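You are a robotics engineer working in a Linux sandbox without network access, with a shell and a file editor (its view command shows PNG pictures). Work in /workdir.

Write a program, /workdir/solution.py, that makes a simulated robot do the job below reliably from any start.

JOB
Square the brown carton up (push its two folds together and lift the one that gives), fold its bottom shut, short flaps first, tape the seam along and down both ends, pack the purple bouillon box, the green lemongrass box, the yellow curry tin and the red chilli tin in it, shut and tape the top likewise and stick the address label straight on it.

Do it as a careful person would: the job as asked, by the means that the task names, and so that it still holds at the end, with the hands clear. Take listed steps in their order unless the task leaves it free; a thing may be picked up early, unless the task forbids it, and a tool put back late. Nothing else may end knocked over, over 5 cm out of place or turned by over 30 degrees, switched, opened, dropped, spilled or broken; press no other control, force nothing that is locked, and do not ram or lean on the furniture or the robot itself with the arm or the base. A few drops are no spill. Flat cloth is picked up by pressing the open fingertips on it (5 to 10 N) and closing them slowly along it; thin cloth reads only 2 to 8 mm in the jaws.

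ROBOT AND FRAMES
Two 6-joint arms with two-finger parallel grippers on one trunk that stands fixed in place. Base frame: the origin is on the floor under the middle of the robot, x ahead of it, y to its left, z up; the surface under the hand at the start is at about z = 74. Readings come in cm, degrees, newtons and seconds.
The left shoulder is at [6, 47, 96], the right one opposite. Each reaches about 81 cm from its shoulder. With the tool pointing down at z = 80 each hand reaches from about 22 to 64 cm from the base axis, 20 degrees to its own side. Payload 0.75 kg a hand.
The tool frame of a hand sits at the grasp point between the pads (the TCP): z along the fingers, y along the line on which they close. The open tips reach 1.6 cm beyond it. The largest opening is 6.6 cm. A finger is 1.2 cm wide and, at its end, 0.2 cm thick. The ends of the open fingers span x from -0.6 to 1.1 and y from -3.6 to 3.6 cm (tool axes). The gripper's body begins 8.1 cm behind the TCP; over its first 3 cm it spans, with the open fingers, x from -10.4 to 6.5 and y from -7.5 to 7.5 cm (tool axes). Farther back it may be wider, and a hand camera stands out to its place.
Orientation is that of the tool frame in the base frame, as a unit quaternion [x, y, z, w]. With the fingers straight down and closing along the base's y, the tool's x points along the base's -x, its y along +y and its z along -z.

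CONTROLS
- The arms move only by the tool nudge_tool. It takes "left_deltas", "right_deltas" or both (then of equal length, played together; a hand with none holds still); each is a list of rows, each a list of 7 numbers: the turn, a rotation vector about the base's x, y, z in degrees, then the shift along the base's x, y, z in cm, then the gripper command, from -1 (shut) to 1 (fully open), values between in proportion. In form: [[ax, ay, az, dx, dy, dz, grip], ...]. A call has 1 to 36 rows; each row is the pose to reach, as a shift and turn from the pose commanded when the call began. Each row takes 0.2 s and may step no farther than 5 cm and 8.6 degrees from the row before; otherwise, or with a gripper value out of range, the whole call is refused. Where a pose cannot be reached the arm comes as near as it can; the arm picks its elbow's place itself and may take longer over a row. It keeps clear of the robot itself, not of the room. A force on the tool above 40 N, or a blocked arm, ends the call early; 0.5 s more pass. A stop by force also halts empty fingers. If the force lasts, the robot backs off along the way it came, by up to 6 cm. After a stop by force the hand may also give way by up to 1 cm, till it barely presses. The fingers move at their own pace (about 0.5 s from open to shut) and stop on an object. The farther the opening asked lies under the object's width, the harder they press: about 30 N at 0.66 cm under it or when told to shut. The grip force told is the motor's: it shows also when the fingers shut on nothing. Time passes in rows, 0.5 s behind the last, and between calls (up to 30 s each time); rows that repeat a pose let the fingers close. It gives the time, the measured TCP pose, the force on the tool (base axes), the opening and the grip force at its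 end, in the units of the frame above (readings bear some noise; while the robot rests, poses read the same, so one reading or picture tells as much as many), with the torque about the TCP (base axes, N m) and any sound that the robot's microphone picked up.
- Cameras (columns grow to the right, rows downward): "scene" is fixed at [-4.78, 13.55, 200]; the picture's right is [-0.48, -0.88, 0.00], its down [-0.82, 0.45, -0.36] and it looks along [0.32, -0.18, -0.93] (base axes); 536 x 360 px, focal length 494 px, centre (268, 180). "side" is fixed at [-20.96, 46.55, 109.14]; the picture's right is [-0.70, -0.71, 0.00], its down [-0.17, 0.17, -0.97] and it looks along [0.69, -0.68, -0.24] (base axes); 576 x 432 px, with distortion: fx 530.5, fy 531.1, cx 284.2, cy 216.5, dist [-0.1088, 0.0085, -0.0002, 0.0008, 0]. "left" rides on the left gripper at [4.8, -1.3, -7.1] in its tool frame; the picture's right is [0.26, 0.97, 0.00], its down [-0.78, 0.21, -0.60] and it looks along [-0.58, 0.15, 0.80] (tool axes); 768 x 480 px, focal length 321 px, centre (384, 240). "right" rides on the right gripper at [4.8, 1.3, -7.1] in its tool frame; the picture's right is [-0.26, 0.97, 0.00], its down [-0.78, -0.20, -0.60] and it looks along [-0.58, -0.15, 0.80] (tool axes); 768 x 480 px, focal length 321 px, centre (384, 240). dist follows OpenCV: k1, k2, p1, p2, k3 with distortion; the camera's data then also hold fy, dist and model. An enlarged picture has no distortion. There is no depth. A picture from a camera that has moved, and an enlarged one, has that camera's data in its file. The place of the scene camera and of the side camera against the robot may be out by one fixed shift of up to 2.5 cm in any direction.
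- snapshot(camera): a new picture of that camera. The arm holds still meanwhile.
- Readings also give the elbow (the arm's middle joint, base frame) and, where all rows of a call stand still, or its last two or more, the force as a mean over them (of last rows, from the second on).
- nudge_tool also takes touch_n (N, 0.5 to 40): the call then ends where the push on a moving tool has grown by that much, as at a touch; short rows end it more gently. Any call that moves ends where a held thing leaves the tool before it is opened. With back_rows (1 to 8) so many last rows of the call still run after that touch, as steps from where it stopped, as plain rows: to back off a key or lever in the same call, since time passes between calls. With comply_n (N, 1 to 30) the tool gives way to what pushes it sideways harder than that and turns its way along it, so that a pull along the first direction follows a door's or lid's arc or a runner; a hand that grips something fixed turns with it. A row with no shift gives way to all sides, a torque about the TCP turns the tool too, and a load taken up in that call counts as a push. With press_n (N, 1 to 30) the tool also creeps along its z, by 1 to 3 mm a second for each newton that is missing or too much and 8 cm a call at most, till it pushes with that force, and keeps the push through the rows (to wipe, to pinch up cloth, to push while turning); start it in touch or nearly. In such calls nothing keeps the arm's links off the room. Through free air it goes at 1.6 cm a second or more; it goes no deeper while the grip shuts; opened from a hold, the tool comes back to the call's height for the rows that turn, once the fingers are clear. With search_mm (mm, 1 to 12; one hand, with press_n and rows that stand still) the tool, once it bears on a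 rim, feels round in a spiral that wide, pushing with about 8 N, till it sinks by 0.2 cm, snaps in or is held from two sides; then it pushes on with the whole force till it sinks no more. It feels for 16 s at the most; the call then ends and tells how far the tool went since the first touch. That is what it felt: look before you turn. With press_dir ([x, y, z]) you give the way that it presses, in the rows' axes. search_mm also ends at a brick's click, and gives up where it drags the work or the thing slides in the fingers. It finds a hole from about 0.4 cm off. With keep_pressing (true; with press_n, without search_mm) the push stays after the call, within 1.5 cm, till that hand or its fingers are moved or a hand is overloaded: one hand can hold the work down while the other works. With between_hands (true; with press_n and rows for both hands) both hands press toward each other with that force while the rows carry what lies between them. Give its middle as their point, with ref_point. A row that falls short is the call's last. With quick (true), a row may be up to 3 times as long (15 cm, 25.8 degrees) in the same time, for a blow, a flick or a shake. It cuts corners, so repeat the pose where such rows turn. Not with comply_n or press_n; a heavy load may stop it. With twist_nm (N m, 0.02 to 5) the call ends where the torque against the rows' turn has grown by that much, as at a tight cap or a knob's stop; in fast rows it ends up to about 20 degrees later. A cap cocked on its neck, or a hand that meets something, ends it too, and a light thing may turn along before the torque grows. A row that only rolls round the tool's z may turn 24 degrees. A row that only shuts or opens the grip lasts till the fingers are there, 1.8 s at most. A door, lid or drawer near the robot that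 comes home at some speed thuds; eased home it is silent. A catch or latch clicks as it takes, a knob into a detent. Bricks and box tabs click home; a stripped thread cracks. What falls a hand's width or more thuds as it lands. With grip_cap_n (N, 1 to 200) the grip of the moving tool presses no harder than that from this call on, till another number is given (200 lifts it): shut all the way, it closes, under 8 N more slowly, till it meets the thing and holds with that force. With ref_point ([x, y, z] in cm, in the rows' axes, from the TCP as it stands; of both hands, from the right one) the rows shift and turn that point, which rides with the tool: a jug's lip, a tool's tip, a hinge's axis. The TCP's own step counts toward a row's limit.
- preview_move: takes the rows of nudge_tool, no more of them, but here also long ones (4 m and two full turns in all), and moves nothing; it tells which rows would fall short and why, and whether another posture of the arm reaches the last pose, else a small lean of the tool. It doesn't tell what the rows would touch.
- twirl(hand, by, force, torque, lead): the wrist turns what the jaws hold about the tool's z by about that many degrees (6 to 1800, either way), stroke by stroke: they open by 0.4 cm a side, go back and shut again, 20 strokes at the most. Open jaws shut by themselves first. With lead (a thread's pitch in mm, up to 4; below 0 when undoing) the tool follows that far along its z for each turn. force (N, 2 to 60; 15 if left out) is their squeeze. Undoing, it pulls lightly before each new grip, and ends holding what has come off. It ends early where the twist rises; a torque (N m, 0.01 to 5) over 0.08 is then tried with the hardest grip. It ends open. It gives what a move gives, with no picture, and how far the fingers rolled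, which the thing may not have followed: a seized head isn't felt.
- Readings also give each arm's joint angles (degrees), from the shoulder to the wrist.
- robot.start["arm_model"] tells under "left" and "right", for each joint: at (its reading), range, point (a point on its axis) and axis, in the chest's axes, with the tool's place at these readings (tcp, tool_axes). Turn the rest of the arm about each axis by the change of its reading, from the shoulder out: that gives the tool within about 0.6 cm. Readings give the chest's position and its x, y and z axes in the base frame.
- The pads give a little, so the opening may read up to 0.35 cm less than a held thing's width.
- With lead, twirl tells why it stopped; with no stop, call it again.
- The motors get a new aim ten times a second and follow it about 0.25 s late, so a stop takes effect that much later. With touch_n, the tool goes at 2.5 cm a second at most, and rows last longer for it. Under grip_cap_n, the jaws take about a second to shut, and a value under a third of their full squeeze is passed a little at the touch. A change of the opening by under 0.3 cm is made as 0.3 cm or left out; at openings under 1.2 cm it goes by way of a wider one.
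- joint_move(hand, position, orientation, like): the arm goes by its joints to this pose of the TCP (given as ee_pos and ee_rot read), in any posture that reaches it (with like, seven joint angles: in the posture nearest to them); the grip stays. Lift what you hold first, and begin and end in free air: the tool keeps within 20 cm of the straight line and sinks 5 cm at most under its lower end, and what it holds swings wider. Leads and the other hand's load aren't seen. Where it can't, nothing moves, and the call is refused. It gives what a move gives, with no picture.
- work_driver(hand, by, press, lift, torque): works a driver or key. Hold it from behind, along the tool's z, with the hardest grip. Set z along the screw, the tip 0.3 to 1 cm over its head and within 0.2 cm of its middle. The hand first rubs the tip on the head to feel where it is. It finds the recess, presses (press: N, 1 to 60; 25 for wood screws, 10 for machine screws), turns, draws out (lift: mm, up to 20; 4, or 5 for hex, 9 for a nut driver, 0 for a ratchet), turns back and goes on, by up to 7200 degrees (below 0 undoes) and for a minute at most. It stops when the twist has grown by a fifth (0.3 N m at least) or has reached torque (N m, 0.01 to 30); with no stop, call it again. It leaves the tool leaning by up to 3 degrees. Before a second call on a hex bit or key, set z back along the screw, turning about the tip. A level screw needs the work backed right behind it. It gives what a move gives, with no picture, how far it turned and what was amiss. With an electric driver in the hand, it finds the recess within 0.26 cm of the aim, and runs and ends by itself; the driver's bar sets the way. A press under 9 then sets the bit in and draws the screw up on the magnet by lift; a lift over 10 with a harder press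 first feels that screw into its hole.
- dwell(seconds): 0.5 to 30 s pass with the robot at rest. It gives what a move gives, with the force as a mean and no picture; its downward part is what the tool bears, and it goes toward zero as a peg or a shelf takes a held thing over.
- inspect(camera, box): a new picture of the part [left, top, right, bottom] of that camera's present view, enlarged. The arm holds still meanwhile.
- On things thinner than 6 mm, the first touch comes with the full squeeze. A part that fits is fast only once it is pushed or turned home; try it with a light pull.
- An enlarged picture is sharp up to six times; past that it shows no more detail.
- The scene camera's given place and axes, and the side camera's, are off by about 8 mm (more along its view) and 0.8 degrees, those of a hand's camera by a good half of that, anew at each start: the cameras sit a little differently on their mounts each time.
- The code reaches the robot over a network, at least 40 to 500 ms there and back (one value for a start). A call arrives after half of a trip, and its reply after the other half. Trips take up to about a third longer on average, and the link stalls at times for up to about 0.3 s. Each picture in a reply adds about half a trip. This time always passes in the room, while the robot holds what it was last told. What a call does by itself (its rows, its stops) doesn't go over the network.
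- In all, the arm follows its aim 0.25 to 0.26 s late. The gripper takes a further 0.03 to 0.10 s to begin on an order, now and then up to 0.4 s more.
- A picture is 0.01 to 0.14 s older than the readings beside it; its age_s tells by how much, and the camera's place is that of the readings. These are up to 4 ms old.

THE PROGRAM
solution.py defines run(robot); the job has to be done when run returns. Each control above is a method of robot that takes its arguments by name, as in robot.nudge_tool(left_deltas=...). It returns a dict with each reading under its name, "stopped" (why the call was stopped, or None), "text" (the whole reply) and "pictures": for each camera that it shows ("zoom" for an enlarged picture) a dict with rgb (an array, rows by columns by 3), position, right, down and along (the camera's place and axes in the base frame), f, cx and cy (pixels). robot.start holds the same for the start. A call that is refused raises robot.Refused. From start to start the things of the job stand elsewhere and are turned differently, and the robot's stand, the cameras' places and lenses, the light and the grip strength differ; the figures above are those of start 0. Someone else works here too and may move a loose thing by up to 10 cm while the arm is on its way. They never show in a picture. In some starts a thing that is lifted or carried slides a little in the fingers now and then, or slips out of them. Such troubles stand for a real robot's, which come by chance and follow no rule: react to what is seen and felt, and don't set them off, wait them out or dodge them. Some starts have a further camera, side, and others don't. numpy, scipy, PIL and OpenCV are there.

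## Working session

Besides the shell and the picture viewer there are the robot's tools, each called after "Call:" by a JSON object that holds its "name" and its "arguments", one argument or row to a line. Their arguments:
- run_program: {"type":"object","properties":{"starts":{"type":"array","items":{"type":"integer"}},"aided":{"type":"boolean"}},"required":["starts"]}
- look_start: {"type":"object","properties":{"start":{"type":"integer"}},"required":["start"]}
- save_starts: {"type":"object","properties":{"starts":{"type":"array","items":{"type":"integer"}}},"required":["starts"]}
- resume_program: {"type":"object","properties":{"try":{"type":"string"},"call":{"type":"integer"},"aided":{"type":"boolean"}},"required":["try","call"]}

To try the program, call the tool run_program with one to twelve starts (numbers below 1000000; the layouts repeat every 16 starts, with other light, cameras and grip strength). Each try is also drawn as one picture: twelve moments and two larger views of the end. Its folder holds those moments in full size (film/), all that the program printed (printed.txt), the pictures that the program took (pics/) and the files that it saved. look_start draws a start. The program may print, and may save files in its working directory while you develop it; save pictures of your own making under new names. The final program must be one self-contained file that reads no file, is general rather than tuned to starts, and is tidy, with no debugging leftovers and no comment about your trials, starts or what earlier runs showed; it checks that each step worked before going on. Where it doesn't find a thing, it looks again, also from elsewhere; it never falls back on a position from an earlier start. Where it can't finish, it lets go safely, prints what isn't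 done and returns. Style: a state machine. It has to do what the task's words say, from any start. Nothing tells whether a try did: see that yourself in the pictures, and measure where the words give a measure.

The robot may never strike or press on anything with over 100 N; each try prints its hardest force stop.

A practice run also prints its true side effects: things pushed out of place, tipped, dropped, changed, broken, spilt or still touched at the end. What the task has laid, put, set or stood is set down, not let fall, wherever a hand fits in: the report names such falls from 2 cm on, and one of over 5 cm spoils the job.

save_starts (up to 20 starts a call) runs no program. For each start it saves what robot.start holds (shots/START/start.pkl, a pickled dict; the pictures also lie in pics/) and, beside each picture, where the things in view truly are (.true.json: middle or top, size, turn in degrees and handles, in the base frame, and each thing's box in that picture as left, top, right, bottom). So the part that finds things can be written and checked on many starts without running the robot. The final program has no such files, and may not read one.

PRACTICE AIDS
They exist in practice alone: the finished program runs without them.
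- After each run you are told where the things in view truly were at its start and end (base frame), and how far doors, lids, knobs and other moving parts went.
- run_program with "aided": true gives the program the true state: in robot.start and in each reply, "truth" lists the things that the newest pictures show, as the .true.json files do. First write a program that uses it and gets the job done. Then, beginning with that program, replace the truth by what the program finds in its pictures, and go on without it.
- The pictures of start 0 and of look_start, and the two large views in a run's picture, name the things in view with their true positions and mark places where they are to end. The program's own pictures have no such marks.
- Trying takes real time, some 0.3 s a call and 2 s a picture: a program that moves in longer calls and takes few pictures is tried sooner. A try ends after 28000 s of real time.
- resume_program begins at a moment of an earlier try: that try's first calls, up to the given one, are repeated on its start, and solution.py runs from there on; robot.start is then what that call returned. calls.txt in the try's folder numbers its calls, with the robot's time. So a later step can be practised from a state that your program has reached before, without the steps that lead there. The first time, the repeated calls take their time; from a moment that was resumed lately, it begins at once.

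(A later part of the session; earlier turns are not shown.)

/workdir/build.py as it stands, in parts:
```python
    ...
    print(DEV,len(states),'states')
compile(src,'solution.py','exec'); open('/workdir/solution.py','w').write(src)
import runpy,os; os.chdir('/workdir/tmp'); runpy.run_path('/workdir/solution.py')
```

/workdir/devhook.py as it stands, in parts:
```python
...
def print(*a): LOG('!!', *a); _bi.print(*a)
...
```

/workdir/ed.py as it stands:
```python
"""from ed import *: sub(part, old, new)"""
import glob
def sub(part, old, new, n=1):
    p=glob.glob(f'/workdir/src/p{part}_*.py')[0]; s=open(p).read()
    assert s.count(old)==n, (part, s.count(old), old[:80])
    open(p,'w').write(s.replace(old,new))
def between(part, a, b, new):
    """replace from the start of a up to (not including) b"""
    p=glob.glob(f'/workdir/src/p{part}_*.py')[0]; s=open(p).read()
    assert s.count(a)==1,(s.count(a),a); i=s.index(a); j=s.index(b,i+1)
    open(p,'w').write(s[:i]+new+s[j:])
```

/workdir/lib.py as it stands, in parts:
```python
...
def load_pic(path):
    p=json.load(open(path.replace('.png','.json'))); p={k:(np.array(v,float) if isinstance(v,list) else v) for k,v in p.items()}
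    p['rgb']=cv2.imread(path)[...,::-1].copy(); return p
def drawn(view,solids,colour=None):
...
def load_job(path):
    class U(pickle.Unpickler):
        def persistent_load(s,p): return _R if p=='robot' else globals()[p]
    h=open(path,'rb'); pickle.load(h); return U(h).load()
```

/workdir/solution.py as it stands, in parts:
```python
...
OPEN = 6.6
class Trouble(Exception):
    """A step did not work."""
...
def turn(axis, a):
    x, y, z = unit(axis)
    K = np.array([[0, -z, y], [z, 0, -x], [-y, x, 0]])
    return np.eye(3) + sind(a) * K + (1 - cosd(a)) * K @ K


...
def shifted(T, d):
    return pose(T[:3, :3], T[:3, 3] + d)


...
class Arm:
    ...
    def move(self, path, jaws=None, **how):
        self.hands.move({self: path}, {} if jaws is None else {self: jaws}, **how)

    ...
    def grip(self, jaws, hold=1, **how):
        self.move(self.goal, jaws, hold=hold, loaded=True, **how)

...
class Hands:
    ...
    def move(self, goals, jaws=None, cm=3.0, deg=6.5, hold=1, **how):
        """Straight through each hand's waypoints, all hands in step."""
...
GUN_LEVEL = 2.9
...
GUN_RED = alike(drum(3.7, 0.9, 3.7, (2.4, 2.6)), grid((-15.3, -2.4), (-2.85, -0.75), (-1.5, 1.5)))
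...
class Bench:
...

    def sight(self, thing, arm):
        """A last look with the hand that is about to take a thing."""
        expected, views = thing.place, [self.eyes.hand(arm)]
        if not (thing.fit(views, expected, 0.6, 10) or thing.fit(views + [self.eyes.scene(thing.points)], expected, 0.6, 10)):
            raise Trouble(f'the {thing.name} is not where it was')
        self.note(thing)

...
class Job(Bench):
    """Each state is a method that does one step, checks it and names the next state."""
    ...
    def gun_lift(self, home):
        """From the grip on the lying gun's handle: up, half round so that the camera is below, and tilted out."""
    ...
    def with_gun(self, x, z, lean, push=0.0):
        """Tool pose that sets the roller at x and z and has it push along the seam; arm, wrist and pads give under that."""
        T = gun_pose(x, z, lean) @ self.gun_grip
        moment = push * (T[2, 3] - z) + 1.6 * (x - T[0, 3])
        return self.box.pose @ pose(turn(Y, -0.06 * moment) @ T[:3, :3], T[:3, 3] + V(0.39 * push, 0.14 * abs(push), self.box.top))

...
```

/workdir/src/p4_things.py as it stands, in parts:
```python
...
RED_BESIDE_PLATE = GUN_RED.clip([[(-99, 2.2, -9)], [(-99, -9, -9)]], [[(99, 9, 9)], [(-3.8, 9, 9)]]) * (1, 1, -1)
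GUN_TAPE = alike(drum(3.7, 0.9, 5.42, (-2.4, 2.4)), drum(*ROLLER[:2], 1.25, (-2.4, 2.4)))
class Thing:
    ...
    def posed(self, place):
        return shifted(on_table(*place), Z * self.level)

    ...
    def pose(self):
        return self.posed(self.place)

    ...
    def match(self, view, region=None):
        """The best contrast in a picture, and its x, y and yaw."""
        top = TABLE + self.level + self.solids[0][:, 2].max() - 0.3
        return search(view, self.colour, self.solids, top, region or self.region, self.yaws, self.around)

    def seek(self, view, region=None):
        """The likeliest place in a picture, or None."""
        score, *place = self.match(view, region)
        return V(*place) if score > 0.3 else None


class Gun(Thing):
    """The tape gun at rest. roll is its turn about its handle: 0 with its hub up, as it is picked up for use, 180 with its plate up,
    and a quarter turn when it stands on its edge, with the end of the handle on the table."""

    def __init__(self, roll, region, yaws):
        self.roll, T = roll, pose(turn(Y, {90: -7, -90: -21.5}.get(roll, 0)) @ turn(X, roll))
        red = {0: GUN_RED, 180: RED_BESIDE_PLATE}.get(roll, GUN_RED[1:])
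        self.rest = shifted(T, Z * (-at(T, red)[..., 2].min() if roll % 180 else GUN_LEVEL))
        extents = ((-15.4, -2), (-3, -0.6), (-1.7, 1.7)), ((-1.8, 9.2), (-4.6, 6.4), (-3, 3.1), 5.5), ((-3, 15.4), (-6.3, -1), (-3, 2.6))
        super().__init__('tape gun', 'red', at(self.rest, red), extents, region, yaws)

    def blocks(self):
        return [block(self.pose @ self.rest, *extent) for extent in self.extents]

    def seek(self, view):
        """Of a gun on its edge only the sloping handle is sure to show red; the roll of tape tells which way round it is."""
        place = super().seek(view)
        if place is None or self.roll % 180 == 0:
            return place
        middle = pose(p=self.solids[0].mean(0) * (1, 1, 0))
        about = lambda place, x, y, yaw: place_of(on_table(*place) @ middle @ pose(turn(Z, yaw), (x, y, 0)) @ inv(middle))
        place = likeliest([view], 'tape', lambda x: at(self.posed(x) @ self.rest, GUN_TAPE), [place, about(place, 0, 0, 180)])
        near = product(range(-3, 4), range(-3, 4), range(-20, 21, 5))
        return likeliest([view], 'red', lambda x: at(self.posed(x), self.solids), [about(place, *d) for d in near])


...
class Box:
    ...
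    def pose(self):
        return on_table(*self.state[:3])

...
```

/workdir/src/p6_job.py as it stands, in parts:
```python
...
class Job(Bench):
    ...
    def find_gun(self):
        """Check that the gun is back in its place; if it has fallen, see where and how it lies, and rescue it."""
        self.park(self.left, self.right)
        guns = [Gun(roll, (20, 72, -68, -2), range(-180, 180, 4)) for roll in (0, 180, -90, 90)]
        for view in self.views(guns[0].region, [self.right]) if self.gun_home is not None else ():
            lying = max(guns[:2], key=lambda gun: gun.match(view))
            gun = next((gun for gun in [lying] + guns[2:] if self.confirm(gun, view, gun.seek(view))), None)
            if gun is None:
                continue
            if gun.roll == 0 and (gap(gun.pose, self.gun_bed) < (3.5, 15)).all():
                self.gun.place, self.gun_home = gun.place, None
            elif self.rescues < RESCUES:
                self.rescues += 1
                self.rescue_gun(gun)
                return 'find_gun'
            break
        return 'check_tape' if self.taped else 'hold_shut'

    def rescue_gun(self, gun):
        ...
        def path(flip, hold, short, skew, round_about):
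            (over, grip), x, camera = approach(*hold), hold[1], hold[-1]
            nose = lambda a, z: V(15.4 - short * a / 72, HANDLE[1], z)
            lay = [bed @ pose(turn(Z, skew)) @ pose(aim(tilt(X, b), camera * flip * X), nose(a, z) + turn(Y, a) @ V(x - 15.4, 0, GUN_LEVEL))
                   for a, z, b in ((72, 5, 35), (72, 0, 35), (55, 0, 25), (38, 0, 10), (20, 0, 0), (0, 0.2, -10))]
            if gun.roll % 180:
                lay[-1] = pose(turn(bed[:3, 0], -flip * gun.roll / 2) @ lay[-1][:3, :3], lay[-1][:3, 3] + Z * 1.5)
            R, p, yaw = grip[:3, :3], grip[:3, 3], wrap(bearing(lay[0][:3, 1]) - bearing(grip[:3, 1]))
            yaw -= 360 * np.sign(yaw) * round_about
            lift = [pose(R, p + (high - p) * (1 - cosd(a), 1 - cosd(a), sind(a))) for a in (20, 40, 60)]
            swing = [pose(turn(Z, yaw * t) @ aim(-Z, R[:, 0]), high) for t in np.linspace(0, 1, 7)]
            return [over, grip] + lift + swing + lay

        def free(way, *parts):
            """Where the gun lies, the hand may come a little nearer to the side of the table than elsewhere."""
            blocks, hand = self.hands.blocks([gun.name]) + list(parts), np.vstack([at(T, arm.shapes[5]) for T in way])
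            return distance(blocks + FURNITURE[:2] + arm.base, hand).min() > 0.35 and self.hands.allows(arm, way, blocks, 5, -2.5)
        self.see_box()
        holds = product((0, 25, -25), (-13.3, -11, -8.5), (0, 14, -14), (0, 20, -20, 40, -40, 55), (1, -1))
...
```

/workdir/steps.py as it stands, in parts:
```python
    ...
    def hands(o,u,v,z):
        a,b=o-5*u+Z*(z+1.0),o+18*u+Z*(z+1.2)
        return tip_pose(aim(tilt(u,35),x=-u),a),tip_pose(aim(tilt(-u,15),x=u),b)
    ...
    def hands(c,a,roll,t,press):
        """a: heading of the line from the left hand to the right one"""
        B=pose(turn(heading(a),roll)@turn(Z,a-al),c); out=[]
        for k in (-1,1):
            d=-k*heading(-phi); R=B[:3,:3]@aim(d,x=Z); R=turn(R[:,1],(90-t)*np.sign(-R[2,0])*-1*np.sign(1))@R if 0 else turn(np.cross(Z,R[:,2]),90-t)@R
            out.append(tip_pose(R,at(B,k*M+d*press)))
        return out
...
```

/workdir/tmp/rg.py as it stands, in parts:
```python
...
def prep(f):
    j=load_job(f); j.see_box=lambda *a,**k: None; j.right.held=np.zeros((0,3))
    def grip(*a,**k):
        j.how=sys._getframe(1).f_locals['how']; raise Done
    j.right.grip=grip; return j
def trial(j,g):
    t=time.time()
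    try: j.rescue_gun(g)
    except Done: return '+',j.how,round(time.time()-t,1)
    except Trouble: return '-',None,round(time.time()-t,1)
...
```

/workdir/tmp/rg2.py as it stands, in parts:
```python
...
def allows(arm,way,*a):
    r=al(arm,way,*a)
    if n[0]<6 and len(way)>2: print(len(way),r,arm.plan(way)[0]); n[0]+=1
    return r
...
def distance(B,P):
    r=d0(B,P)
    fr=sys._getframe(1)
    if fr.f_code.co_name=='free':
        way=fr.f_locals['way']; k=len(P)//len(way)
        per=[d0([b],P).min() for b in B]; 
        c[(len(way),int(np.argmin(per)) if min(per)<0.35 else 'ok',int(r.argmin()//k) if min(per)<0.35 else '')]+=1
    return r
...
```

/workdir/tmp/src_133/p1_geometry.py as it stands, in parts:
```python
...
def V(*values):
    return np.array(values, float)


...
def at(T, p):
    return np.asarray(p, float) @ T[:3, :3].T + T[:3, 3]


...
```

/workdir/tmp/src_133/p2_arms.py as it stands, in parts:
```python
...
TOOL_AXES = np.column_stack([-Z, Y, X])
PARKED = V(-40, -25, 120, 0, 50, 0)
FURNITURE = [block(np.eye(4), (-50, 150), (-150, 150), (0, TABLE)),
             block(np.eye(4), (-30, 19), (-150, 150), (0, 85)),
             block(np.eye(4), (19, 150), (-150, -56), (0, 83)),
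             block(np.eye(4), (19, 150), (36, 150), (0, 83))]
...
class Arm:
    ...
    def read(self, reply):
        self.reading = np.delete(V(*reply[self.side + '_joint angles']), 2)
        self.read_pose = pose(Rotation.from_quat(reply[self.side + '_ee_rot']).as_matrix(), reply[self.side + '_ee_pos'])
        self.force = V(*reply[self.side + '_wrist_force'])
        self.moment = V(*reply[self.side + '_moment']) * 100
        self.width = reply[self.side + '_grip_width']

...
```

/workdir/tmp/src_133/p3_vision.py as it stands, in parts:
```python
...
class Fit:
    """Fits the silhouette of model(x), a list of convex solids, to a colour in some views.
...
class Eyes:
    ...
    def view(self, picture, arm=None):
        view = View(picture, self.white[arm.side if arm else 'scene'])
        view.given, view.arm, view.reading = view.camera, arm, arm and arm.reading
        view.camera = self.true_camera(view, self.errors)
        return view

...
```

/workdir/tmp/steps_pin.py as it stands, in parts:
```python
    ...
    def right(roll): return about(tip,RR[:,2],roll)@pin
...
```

```bash
cd /workdir && python3 - <<'EOF'
from ed import *
sub(6,'''            """Where the gun lies, the hand may come a little nearer to the side of the table than elsewhere."""
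            blocks, hand = self.hands.blocks([gun.name]) + list(parts), np.vstack([at(T, arm.shapes[5]) for T in way])
            return distance(blocks + FURNITURE[:2] + arm.base, hand).min() > 0.35 and self.hands.allows(arm, way, blocks, 5, -2.5)
''','''            """The hand may go farther to the side of the table than elsewhere, as far as the gun's own place was free."""
            blocks, hand = self.hands.blocks([gun.name]) + list(parts), np.vstack([at(T, arm.shapes[5]) for T in way])
            return (distance(blocks + FURNITURE[:2] + arm.base, hand).min() > 0.35
                    and self.hands.allows(arm, way, blocks, 5, min(-2.5, bed[1, 3] - 8 + SIDE)))
''')
sub(2,"PARKED = V(-40, -25, 120, 0, 50, 0)\n","PARKED, SIDE = V(-40, -25, 120, 0, 50, 0), 56\n")
sub(2,"(-150, -56)","(-150, -SIDE)")
EOF
grep -n "SIDE" src/*.py | cut -c1-120; PYTHONPATH=.:$PYTHONPATH timeout 560 python3 tmp/rg.py | awk '{printf "%s%s", $0, (/^    /? " |":"\n")}' | tr -s ' '
cat > tmp/eg.py <<'EOF'
from lib import *
j=load_job('runs/133_start89/job_371.0_find_gun.pkl'); d='runs/133_start89/pics/'
v=j.eyes.view(load_pic(d+'261_scene.png')); z=j.eyes.view(load_pic(d+'262_zoom.png')); ims=[]
for roll in (0,180,-90,90):
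    g=Gun(roll,(20,72,-68,-2),range(-180,180,4)); t=time.time(); p=g.seek(v); print(roll,g.match(v),p,round(time.time()-t,1))
    fit=Fit([z],'red',lambda x: at(g.posed(x),g.solids),p,(1,1,5),12); print('  ',fit.x,fit.share,fit.count,np.trace(fit.cov[:2,:2]))
    if roll%180:
        ims.append(drawn(z,list(at(g.posed(fit.x),g.solids))+list(at(g.posed(fit.x)@g.rest,GUN_TAPE)),None))
cv2.imwrite('tmp/m.png',np.hstack(ims))
EOF
PYTHONPATH=.:$PYTHONPATH python3 tmp/eg.py
```

```text
src/p2_arms.py:9:PARKED, SIDE = V(-40, -25, 120, 0, 50, 0), 56
src/p2_arms.py:12:             block(np.eye(4), (19, 150), (-150, -SIDE), (0, 83)),
src/p4_things.py:35:RED_BESIDE_PLATE = GUN_RED.clip([[(-99, 2.2, -9)], [(-99, -9, -9)]], [[(99, 9, 9)], [(-3.8, 9, 9)]])
src/p4_things.py:87:        red = {0: GUN_RED, 180: RED_BESIDE_PLATE}.get(roll, GUN_RED[1:])
src/p6_job.py:683:                    and self.hands.allows(arm, way, blocks, 5, min(-2.5, bed[1, 3] - 8 + SIDE)))
80 ('+', (-1, (0, -11, 14, -20, 1), 0, 0, 0), 0.2)
77 ('+', (1, (0, -13.3, 0, -20, -1), 0, 0, 0), 0.4)
76 ('-', None, 0.3)
 -90 [ 54. -37. 168.] tail [ 67. -39.] | -90 [ 55. -27. -126.] tail [ 63. -16.] | -90 [ 58. -30. -174.] tail [ 71. -29.] |72 [ 50. -34. 7.] +++++++++++--+-+++++ 1.5
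 180 [ 67. -59. -178.] tail [ 80. -58.] | 180 [ 68. -52. -154.] tail [ 80. -46.] | 90 [ 50. -52. 160.] tail [ 62. -56.] | 180 [ 50. -54. 27.] tail [ 38. -60.] | -90 [ 38. -56. -17.] tail [ 26. -52.] |74 [ 38. -52. 9.] +++--+++++++++--++-+ 9.0
80 [ 50. -54. -19.] ++++++++++++++++++++ 1.4
 0 [ 40. -55. 4.] tail [ 26. -56.] | 90 [ 69. -56. 175.] tail [ 82. -57.] | -90 [ 57. -54. 177.] tail [ 71. -55.] | 0 [ 59. -53. 149.] tail [ 71. -60.] | 180 [ 32. -32. -73.] tail [ 28. -19.] |82 [ 46. -50. -13.] +++-++++---+++-+++++ 9.2
 90 [ 53. -36. -113.] tail [ 58. -23.] | 180 [ 45. -50. 147.] tail [ 56. -57.] | 180 [ 70. -38. -175.] tail [ 84. -37.] | -90 [ 57. -49. -165.] tail [ 70. -46.] |84 [ 43. -43. 14.] -+++++++-+++++++++-- 0.7
 -90 [ 56. -25. -146.] tail [ 67. -18.] | 180 [ 52. -47. 124.] tail [ 60. -58.] |86 [ 45. -40. 1.] -+++++-+++++++++++++ 2.9
0 (0.7461963891983032, np.float64(47.333333333333336), np.float64(-46.666666666666664), -16) [ 47.33 -46.67 -16.  ] 0.2
   [ 47.4  -47.03  -9.16] 0.9323308270676691 124 0.0029993329938625595
180 (0.4976769685745239, np.float64(47.666666666666664), np.float64(-46.333333333333336), 8) [ 47.67 -46.33   8.  ] 0.2
   [ 47.37 -46.41   8.86] 0.3125 35 0.008360441827586709
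-90 (0.7853556871414185, np.float64(29.333333333333332), np.float64(-43.666666666666664), 172) [ 46.65 -45.03  12.  ] 0.3
   [ 47.17 -45.64   9.46] 0.5875 47 0.01822432736947313
90 (0.7847877740859985, np.float64(47.0), np.float64(-48.333333333333336), -8) [ 46.93 -48.58  -3.  ] 0.3
   [ 47.22 -48.32  -1.2 ] 0.5595238095238095 47 0.015919620129906553
```

View /workdir/tmp/m.png

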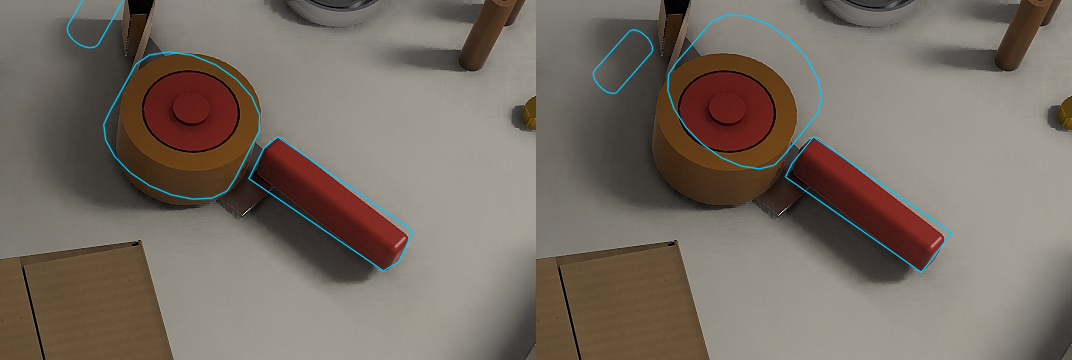

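```bash
cd /workdir && sed -i 's/261_scene/541_scene/; s/262_zoom/542_zoom/' tmp/eg.py && cat >> tmp/eg.py <<'EOF'
exec(open('tmp/rg.py').read().split('for run,')[0].split('\n',1)[1])
j=prep('runs/133_start89/job_371.0_find_gun.pkl')
for roll in (-90,90):
    g=Gun(roll,(20,72,-68,-2),range(-180,180,4)); g.place=g.seek(v); g.fit([z],g.place,1.0); print(g.place,at(g.pose@g.rest,V(-13.3,-1.8,0)),trial(j,g))
EOF
PYTHONPATH=.:$PYTHONPATH python3 tmp/eg.py
```

```text
0 (0.4506014585494995, np.float64(66.66666666666667), np.float64(-43.666666666666664), -80) [ 66.67 -43.67 -80.  ] 0.2
   [ 67.38 -43.92 -80.63] 0.1968503937007874 25 0.012740697493749764
180 (0.3935973644256592, np.float64(67.66666666666667), np.float64(-46.333333333333336), -56) [ 67.67 -46.33 -56.  ] 0.2
   [ 67.58 -46.53 -59.6 ] 0.22857142857142856 24 0.03506375666637078
-90 (0.592137336730957, np.float64(67.66666666666667), np.float64(-40.333333333333336), 84) [ 67.22 -41.6   99.  ] 0.3
   [ 66.8  -41.86  98.47] 0.6875 44 0.027393471445864754
90 (0.5755100250244141, np.float64(70.66666666666667), np.float64(-41.333333333333336), 76) [ 70.66 -42.4   81.  ] 0.3
   [ 69.08 -40.92  89.4 ] 0.6351351351351351 47 0.033450859554013126
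[ 66.8  -41.86  98.47] [ 68.72 -54.75  75.71] ('+', (-1, (-25, -8.5, 0, 20, 1), 0, 0, 0), 0.4)
[ 69.08 -40.92  89.4 ] [ 68.95 -53.9   75.29] ('-', None, 0.2)
```

View /workdir/tmp/m.png

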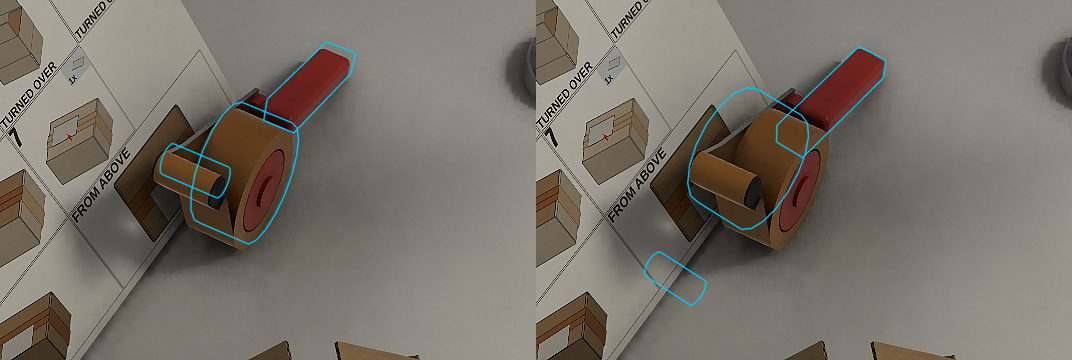

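```bash
cd /workdir && python3 - <<'EOF'
from ed import *
sub(4,'''    """The tape gun at rest. roll is its turn about its handle: 0 with its hub up, as it is picked up for use, 180 with its plate up,
    and a quarter turn when it stands on its edge, with the end of the handle on the table."""
''','''    """The tape gun at rest. roll is its turn about its handle: 0 with its hub up, as it is picked up for use,
    180 with its plate up, and -90 when it stands on the tape and the end of the handle."""
''')
sub(4,'''        self.roll, T = roll, pose(turn(Y, {90: -7, -90: -21.5}.get(roll, 0)) @ turn(X, roll))
        red = {0: GUN_RED, 180: RED_BESIDE_PLATE}.get(roll, GUN_RED[1:])
        self.rest = shifted(T, Z * (-at(T, red)[..., 2].min() if roll % 180 else GUN_LEVEL))
''','''        red, rise, level = {0: (GUN_RED, 0, GUN_LEVEL), 180: (RED_BESIDE_PLATE, 0, GUN_LEVEL), -90: (GUN_RED[1:], 21.5, 4.9)}[roll]
        self.roll, self.standing, self.rest = roll, rise > 0, pose(turn(Y, -rise) @ turn(X, roll), Z * level)
''')
sub(4,'''        """Of a gun on its edge only''','''        """Of a standing gun only''')
sub(4,"if place is None or self.roll % 180 == 0:","if place is None or not self.standing:")
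sub(5,'''    def sight(self, thing, arm):
        """A last look with the hand that is about to take a thing. A long one that was shifted along its length
        still matches at its sides, so more of its rim must be found."""
        views, how = [self.eyes.hand(arm)], (thing.place, 0.6, 10, 0.68 if len(thing.yaws) > 1 else 0.55)
''','''    def sight(self, thing, arm):
        """A last look with the hand that is about to take a thing. A box that was shifted along its length
        still matches at its sides, so more of its rim must be found."""
        views, how = [self.eyes.hand(arm)], (thing.place, 0.6, 10, 0.68 if thing in self.goods and not thing.round else 0.55)
''')
sub(6,"for roll in (0, 180, -90, 90)]","for roll in (0, 180, -90)]")
sub(6,"for gun in [lying] + guns[2:] if","for gun in (lying, guns[2]) if")
sub(6,'''            if gun.roll % 180:
                lay[-1] = pose(turn(bed[:3, 0], -flip * gun.roll / 2)''','''            if gun.standing:
                lay[-1] = pose(turn(bed[:3, 0], 45 * flip)''')
EOF
sed -i 's/(0,180,-90,90)/(0,180,-90)/; s/for roll in (-90,90)/for roll in (-90,)/' tmp/eg.py; PYTHONPATH=.:$PYTHONPATH python3 tmp/eg.py | tail -3
cat > tmp/fixture.py <<'EOF'

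# ---- test fixture (development only): let the gun go once, at one of several places on its way
_lay, _tape = Job.lay_gun, Job.tape
def lay_gun(self):
    if not hasattr(self, 'dropped') and self.right.width > 1.4:
        self.dropped, arm, home = True, self.right, self.gun_home
        k = int(self.label.place[1] * 10) % 4
        over = [self.with_gun(-11, 4, 25), self.with_gun(0, 4, 0), self.with_gun(14, 4, 0)]
        arm.move(over + self.gun_lift(home)[-2:2:-1][:k + 1], deg=8, loaded=True, carrying=True)
        arm.grip(OPEN, hold=8)
        raise Trouble(f'TEST DROP {k}')
    self.dropped = True
    _lay(self)
def tape(self):
    if not hasattr(self, 'dropped') and int(self.label.place[0] * 10) % 2 and self.label.place[0] < 99:
        self.dropped, self.put_back = True, None
        self.roll((15.2, 0, 0), cm=1.5, deg=4)
        self.right.grip(OPEN, hold=8)
        raise Trouble('TEST DROP at the right wall')
    return _tape(self)
Job.lay_gun, Job.tape = lay_gun, tape
EOF
cat > tmp/withfix.sh <<'EOF'
#!/bin/bash
cd /workdir; python3 build.py "$@"; python3 - <<'PY'
s=open('solution.py').read(); assert s.count('\n\nDEV = ')==1
open('solution.py','w').write(s.replace('\n\nDEV = ','\n'+open('tmp/fixture.py').read()+'\n\nDEV = '))
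PY
python3 -c "import ast;ast.parse(open('/workdir/solution.py').read())"
EOF
chmod +x tmp/withfix.sh; tmp/withfix.sh stop=turn_over; tail -50 solution.py | cut -c1-200 | grep -n "DEV\|stop" | head; sed -n 1,40p build.py | cut -c1-200
```

```text
-90 (0.592251181602478, np.float64(67.66666666666667), np.float64(-40.333333333333336), 84) [ 67.22 -41.6   99.  ] 0.3
   [ 66.97 -40.94  97.76] 0.746031746031746 47 0.02413667929244326
[ 66.97 -40.94  97.76] [ 68.73 -53.85  75.7 ] ('+', (-1, (-25, -8.5, 0, 20, 1), 0, 0, 0), 1.4)
{'stop': 'turn_over'} 20 states
23:        if name == DEV.get('stop') or (name, self.done) == DEV.get('stop'): raise _Stop
27:            for cam in ('scene', 'left', 'right') if DEV.get('shots', 1) else ():
30:            if self.troubled > DEV.get('troubles', 99): LOG('!!', name, _sys.exc_info()[1]); _bi.print(name, _sys.exc_info()[1]); raise _Stop
33:for _n in DEV_STATES: setattr(Job, _n, _state(_n, getattr(Job, _n)))
39:        for p in sorted(_glob.glob(f'/workdir/runs/{DEV["src"]}*/job_*.pkl'), key=lambda p: -_os.path.getmtime(p)):
41:            if move[0] == DEV['call'] and DEV.get('state', name) == name: hits.append(p)
44:        state = DEV.get('then', state); exec(DEV.get('fix', ''), globals(), dict(job=job))
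48:    except _Stop: LOG('stopped')
"""python3 build.py [final | key=value ...]"""
import sys,glob,re
src=''.join(open(f).read() for f in sorted(glob.glob('/workdir/src/p*.py')))
if sys.argv[1:]!=['final']:
    DEV={}
    for a in sys.argv[1:]:
        k,v=a.split('=',1)
        try: DEV[k]=eval(v) if k!='fix' else v
        except (NameError,SyntaxError): DEV[k]=v
    job=src[src.index('class Job(Bench)'):]
    states=sorted(n for n in set(re.findall(r"'(\w+)'",job)) if f'    def {n}(self):' in job)
    extra=open(f'/workdir/tmp/{DEV["x"]}.py').read()+'\nJob.experiment=experiment\n' if 'x' in DEV else ''
    if extra: states.append('experiment'); DEV['then']='experiment'
    src+='\n'+extra+f'\n\nDEV = {DEV!r}\nDEV_STATES = {states!r}\n'+open('/workdir/devhook.py').read()
    print(DEV,len(states),'states')
compile(src,'solution.py','exec'); open('/workdir/solution.py','w').write(src)
import runpy,os; os.chdir('/workdir/tmp'); runpy.run_path('/workdir/solution.py')
```

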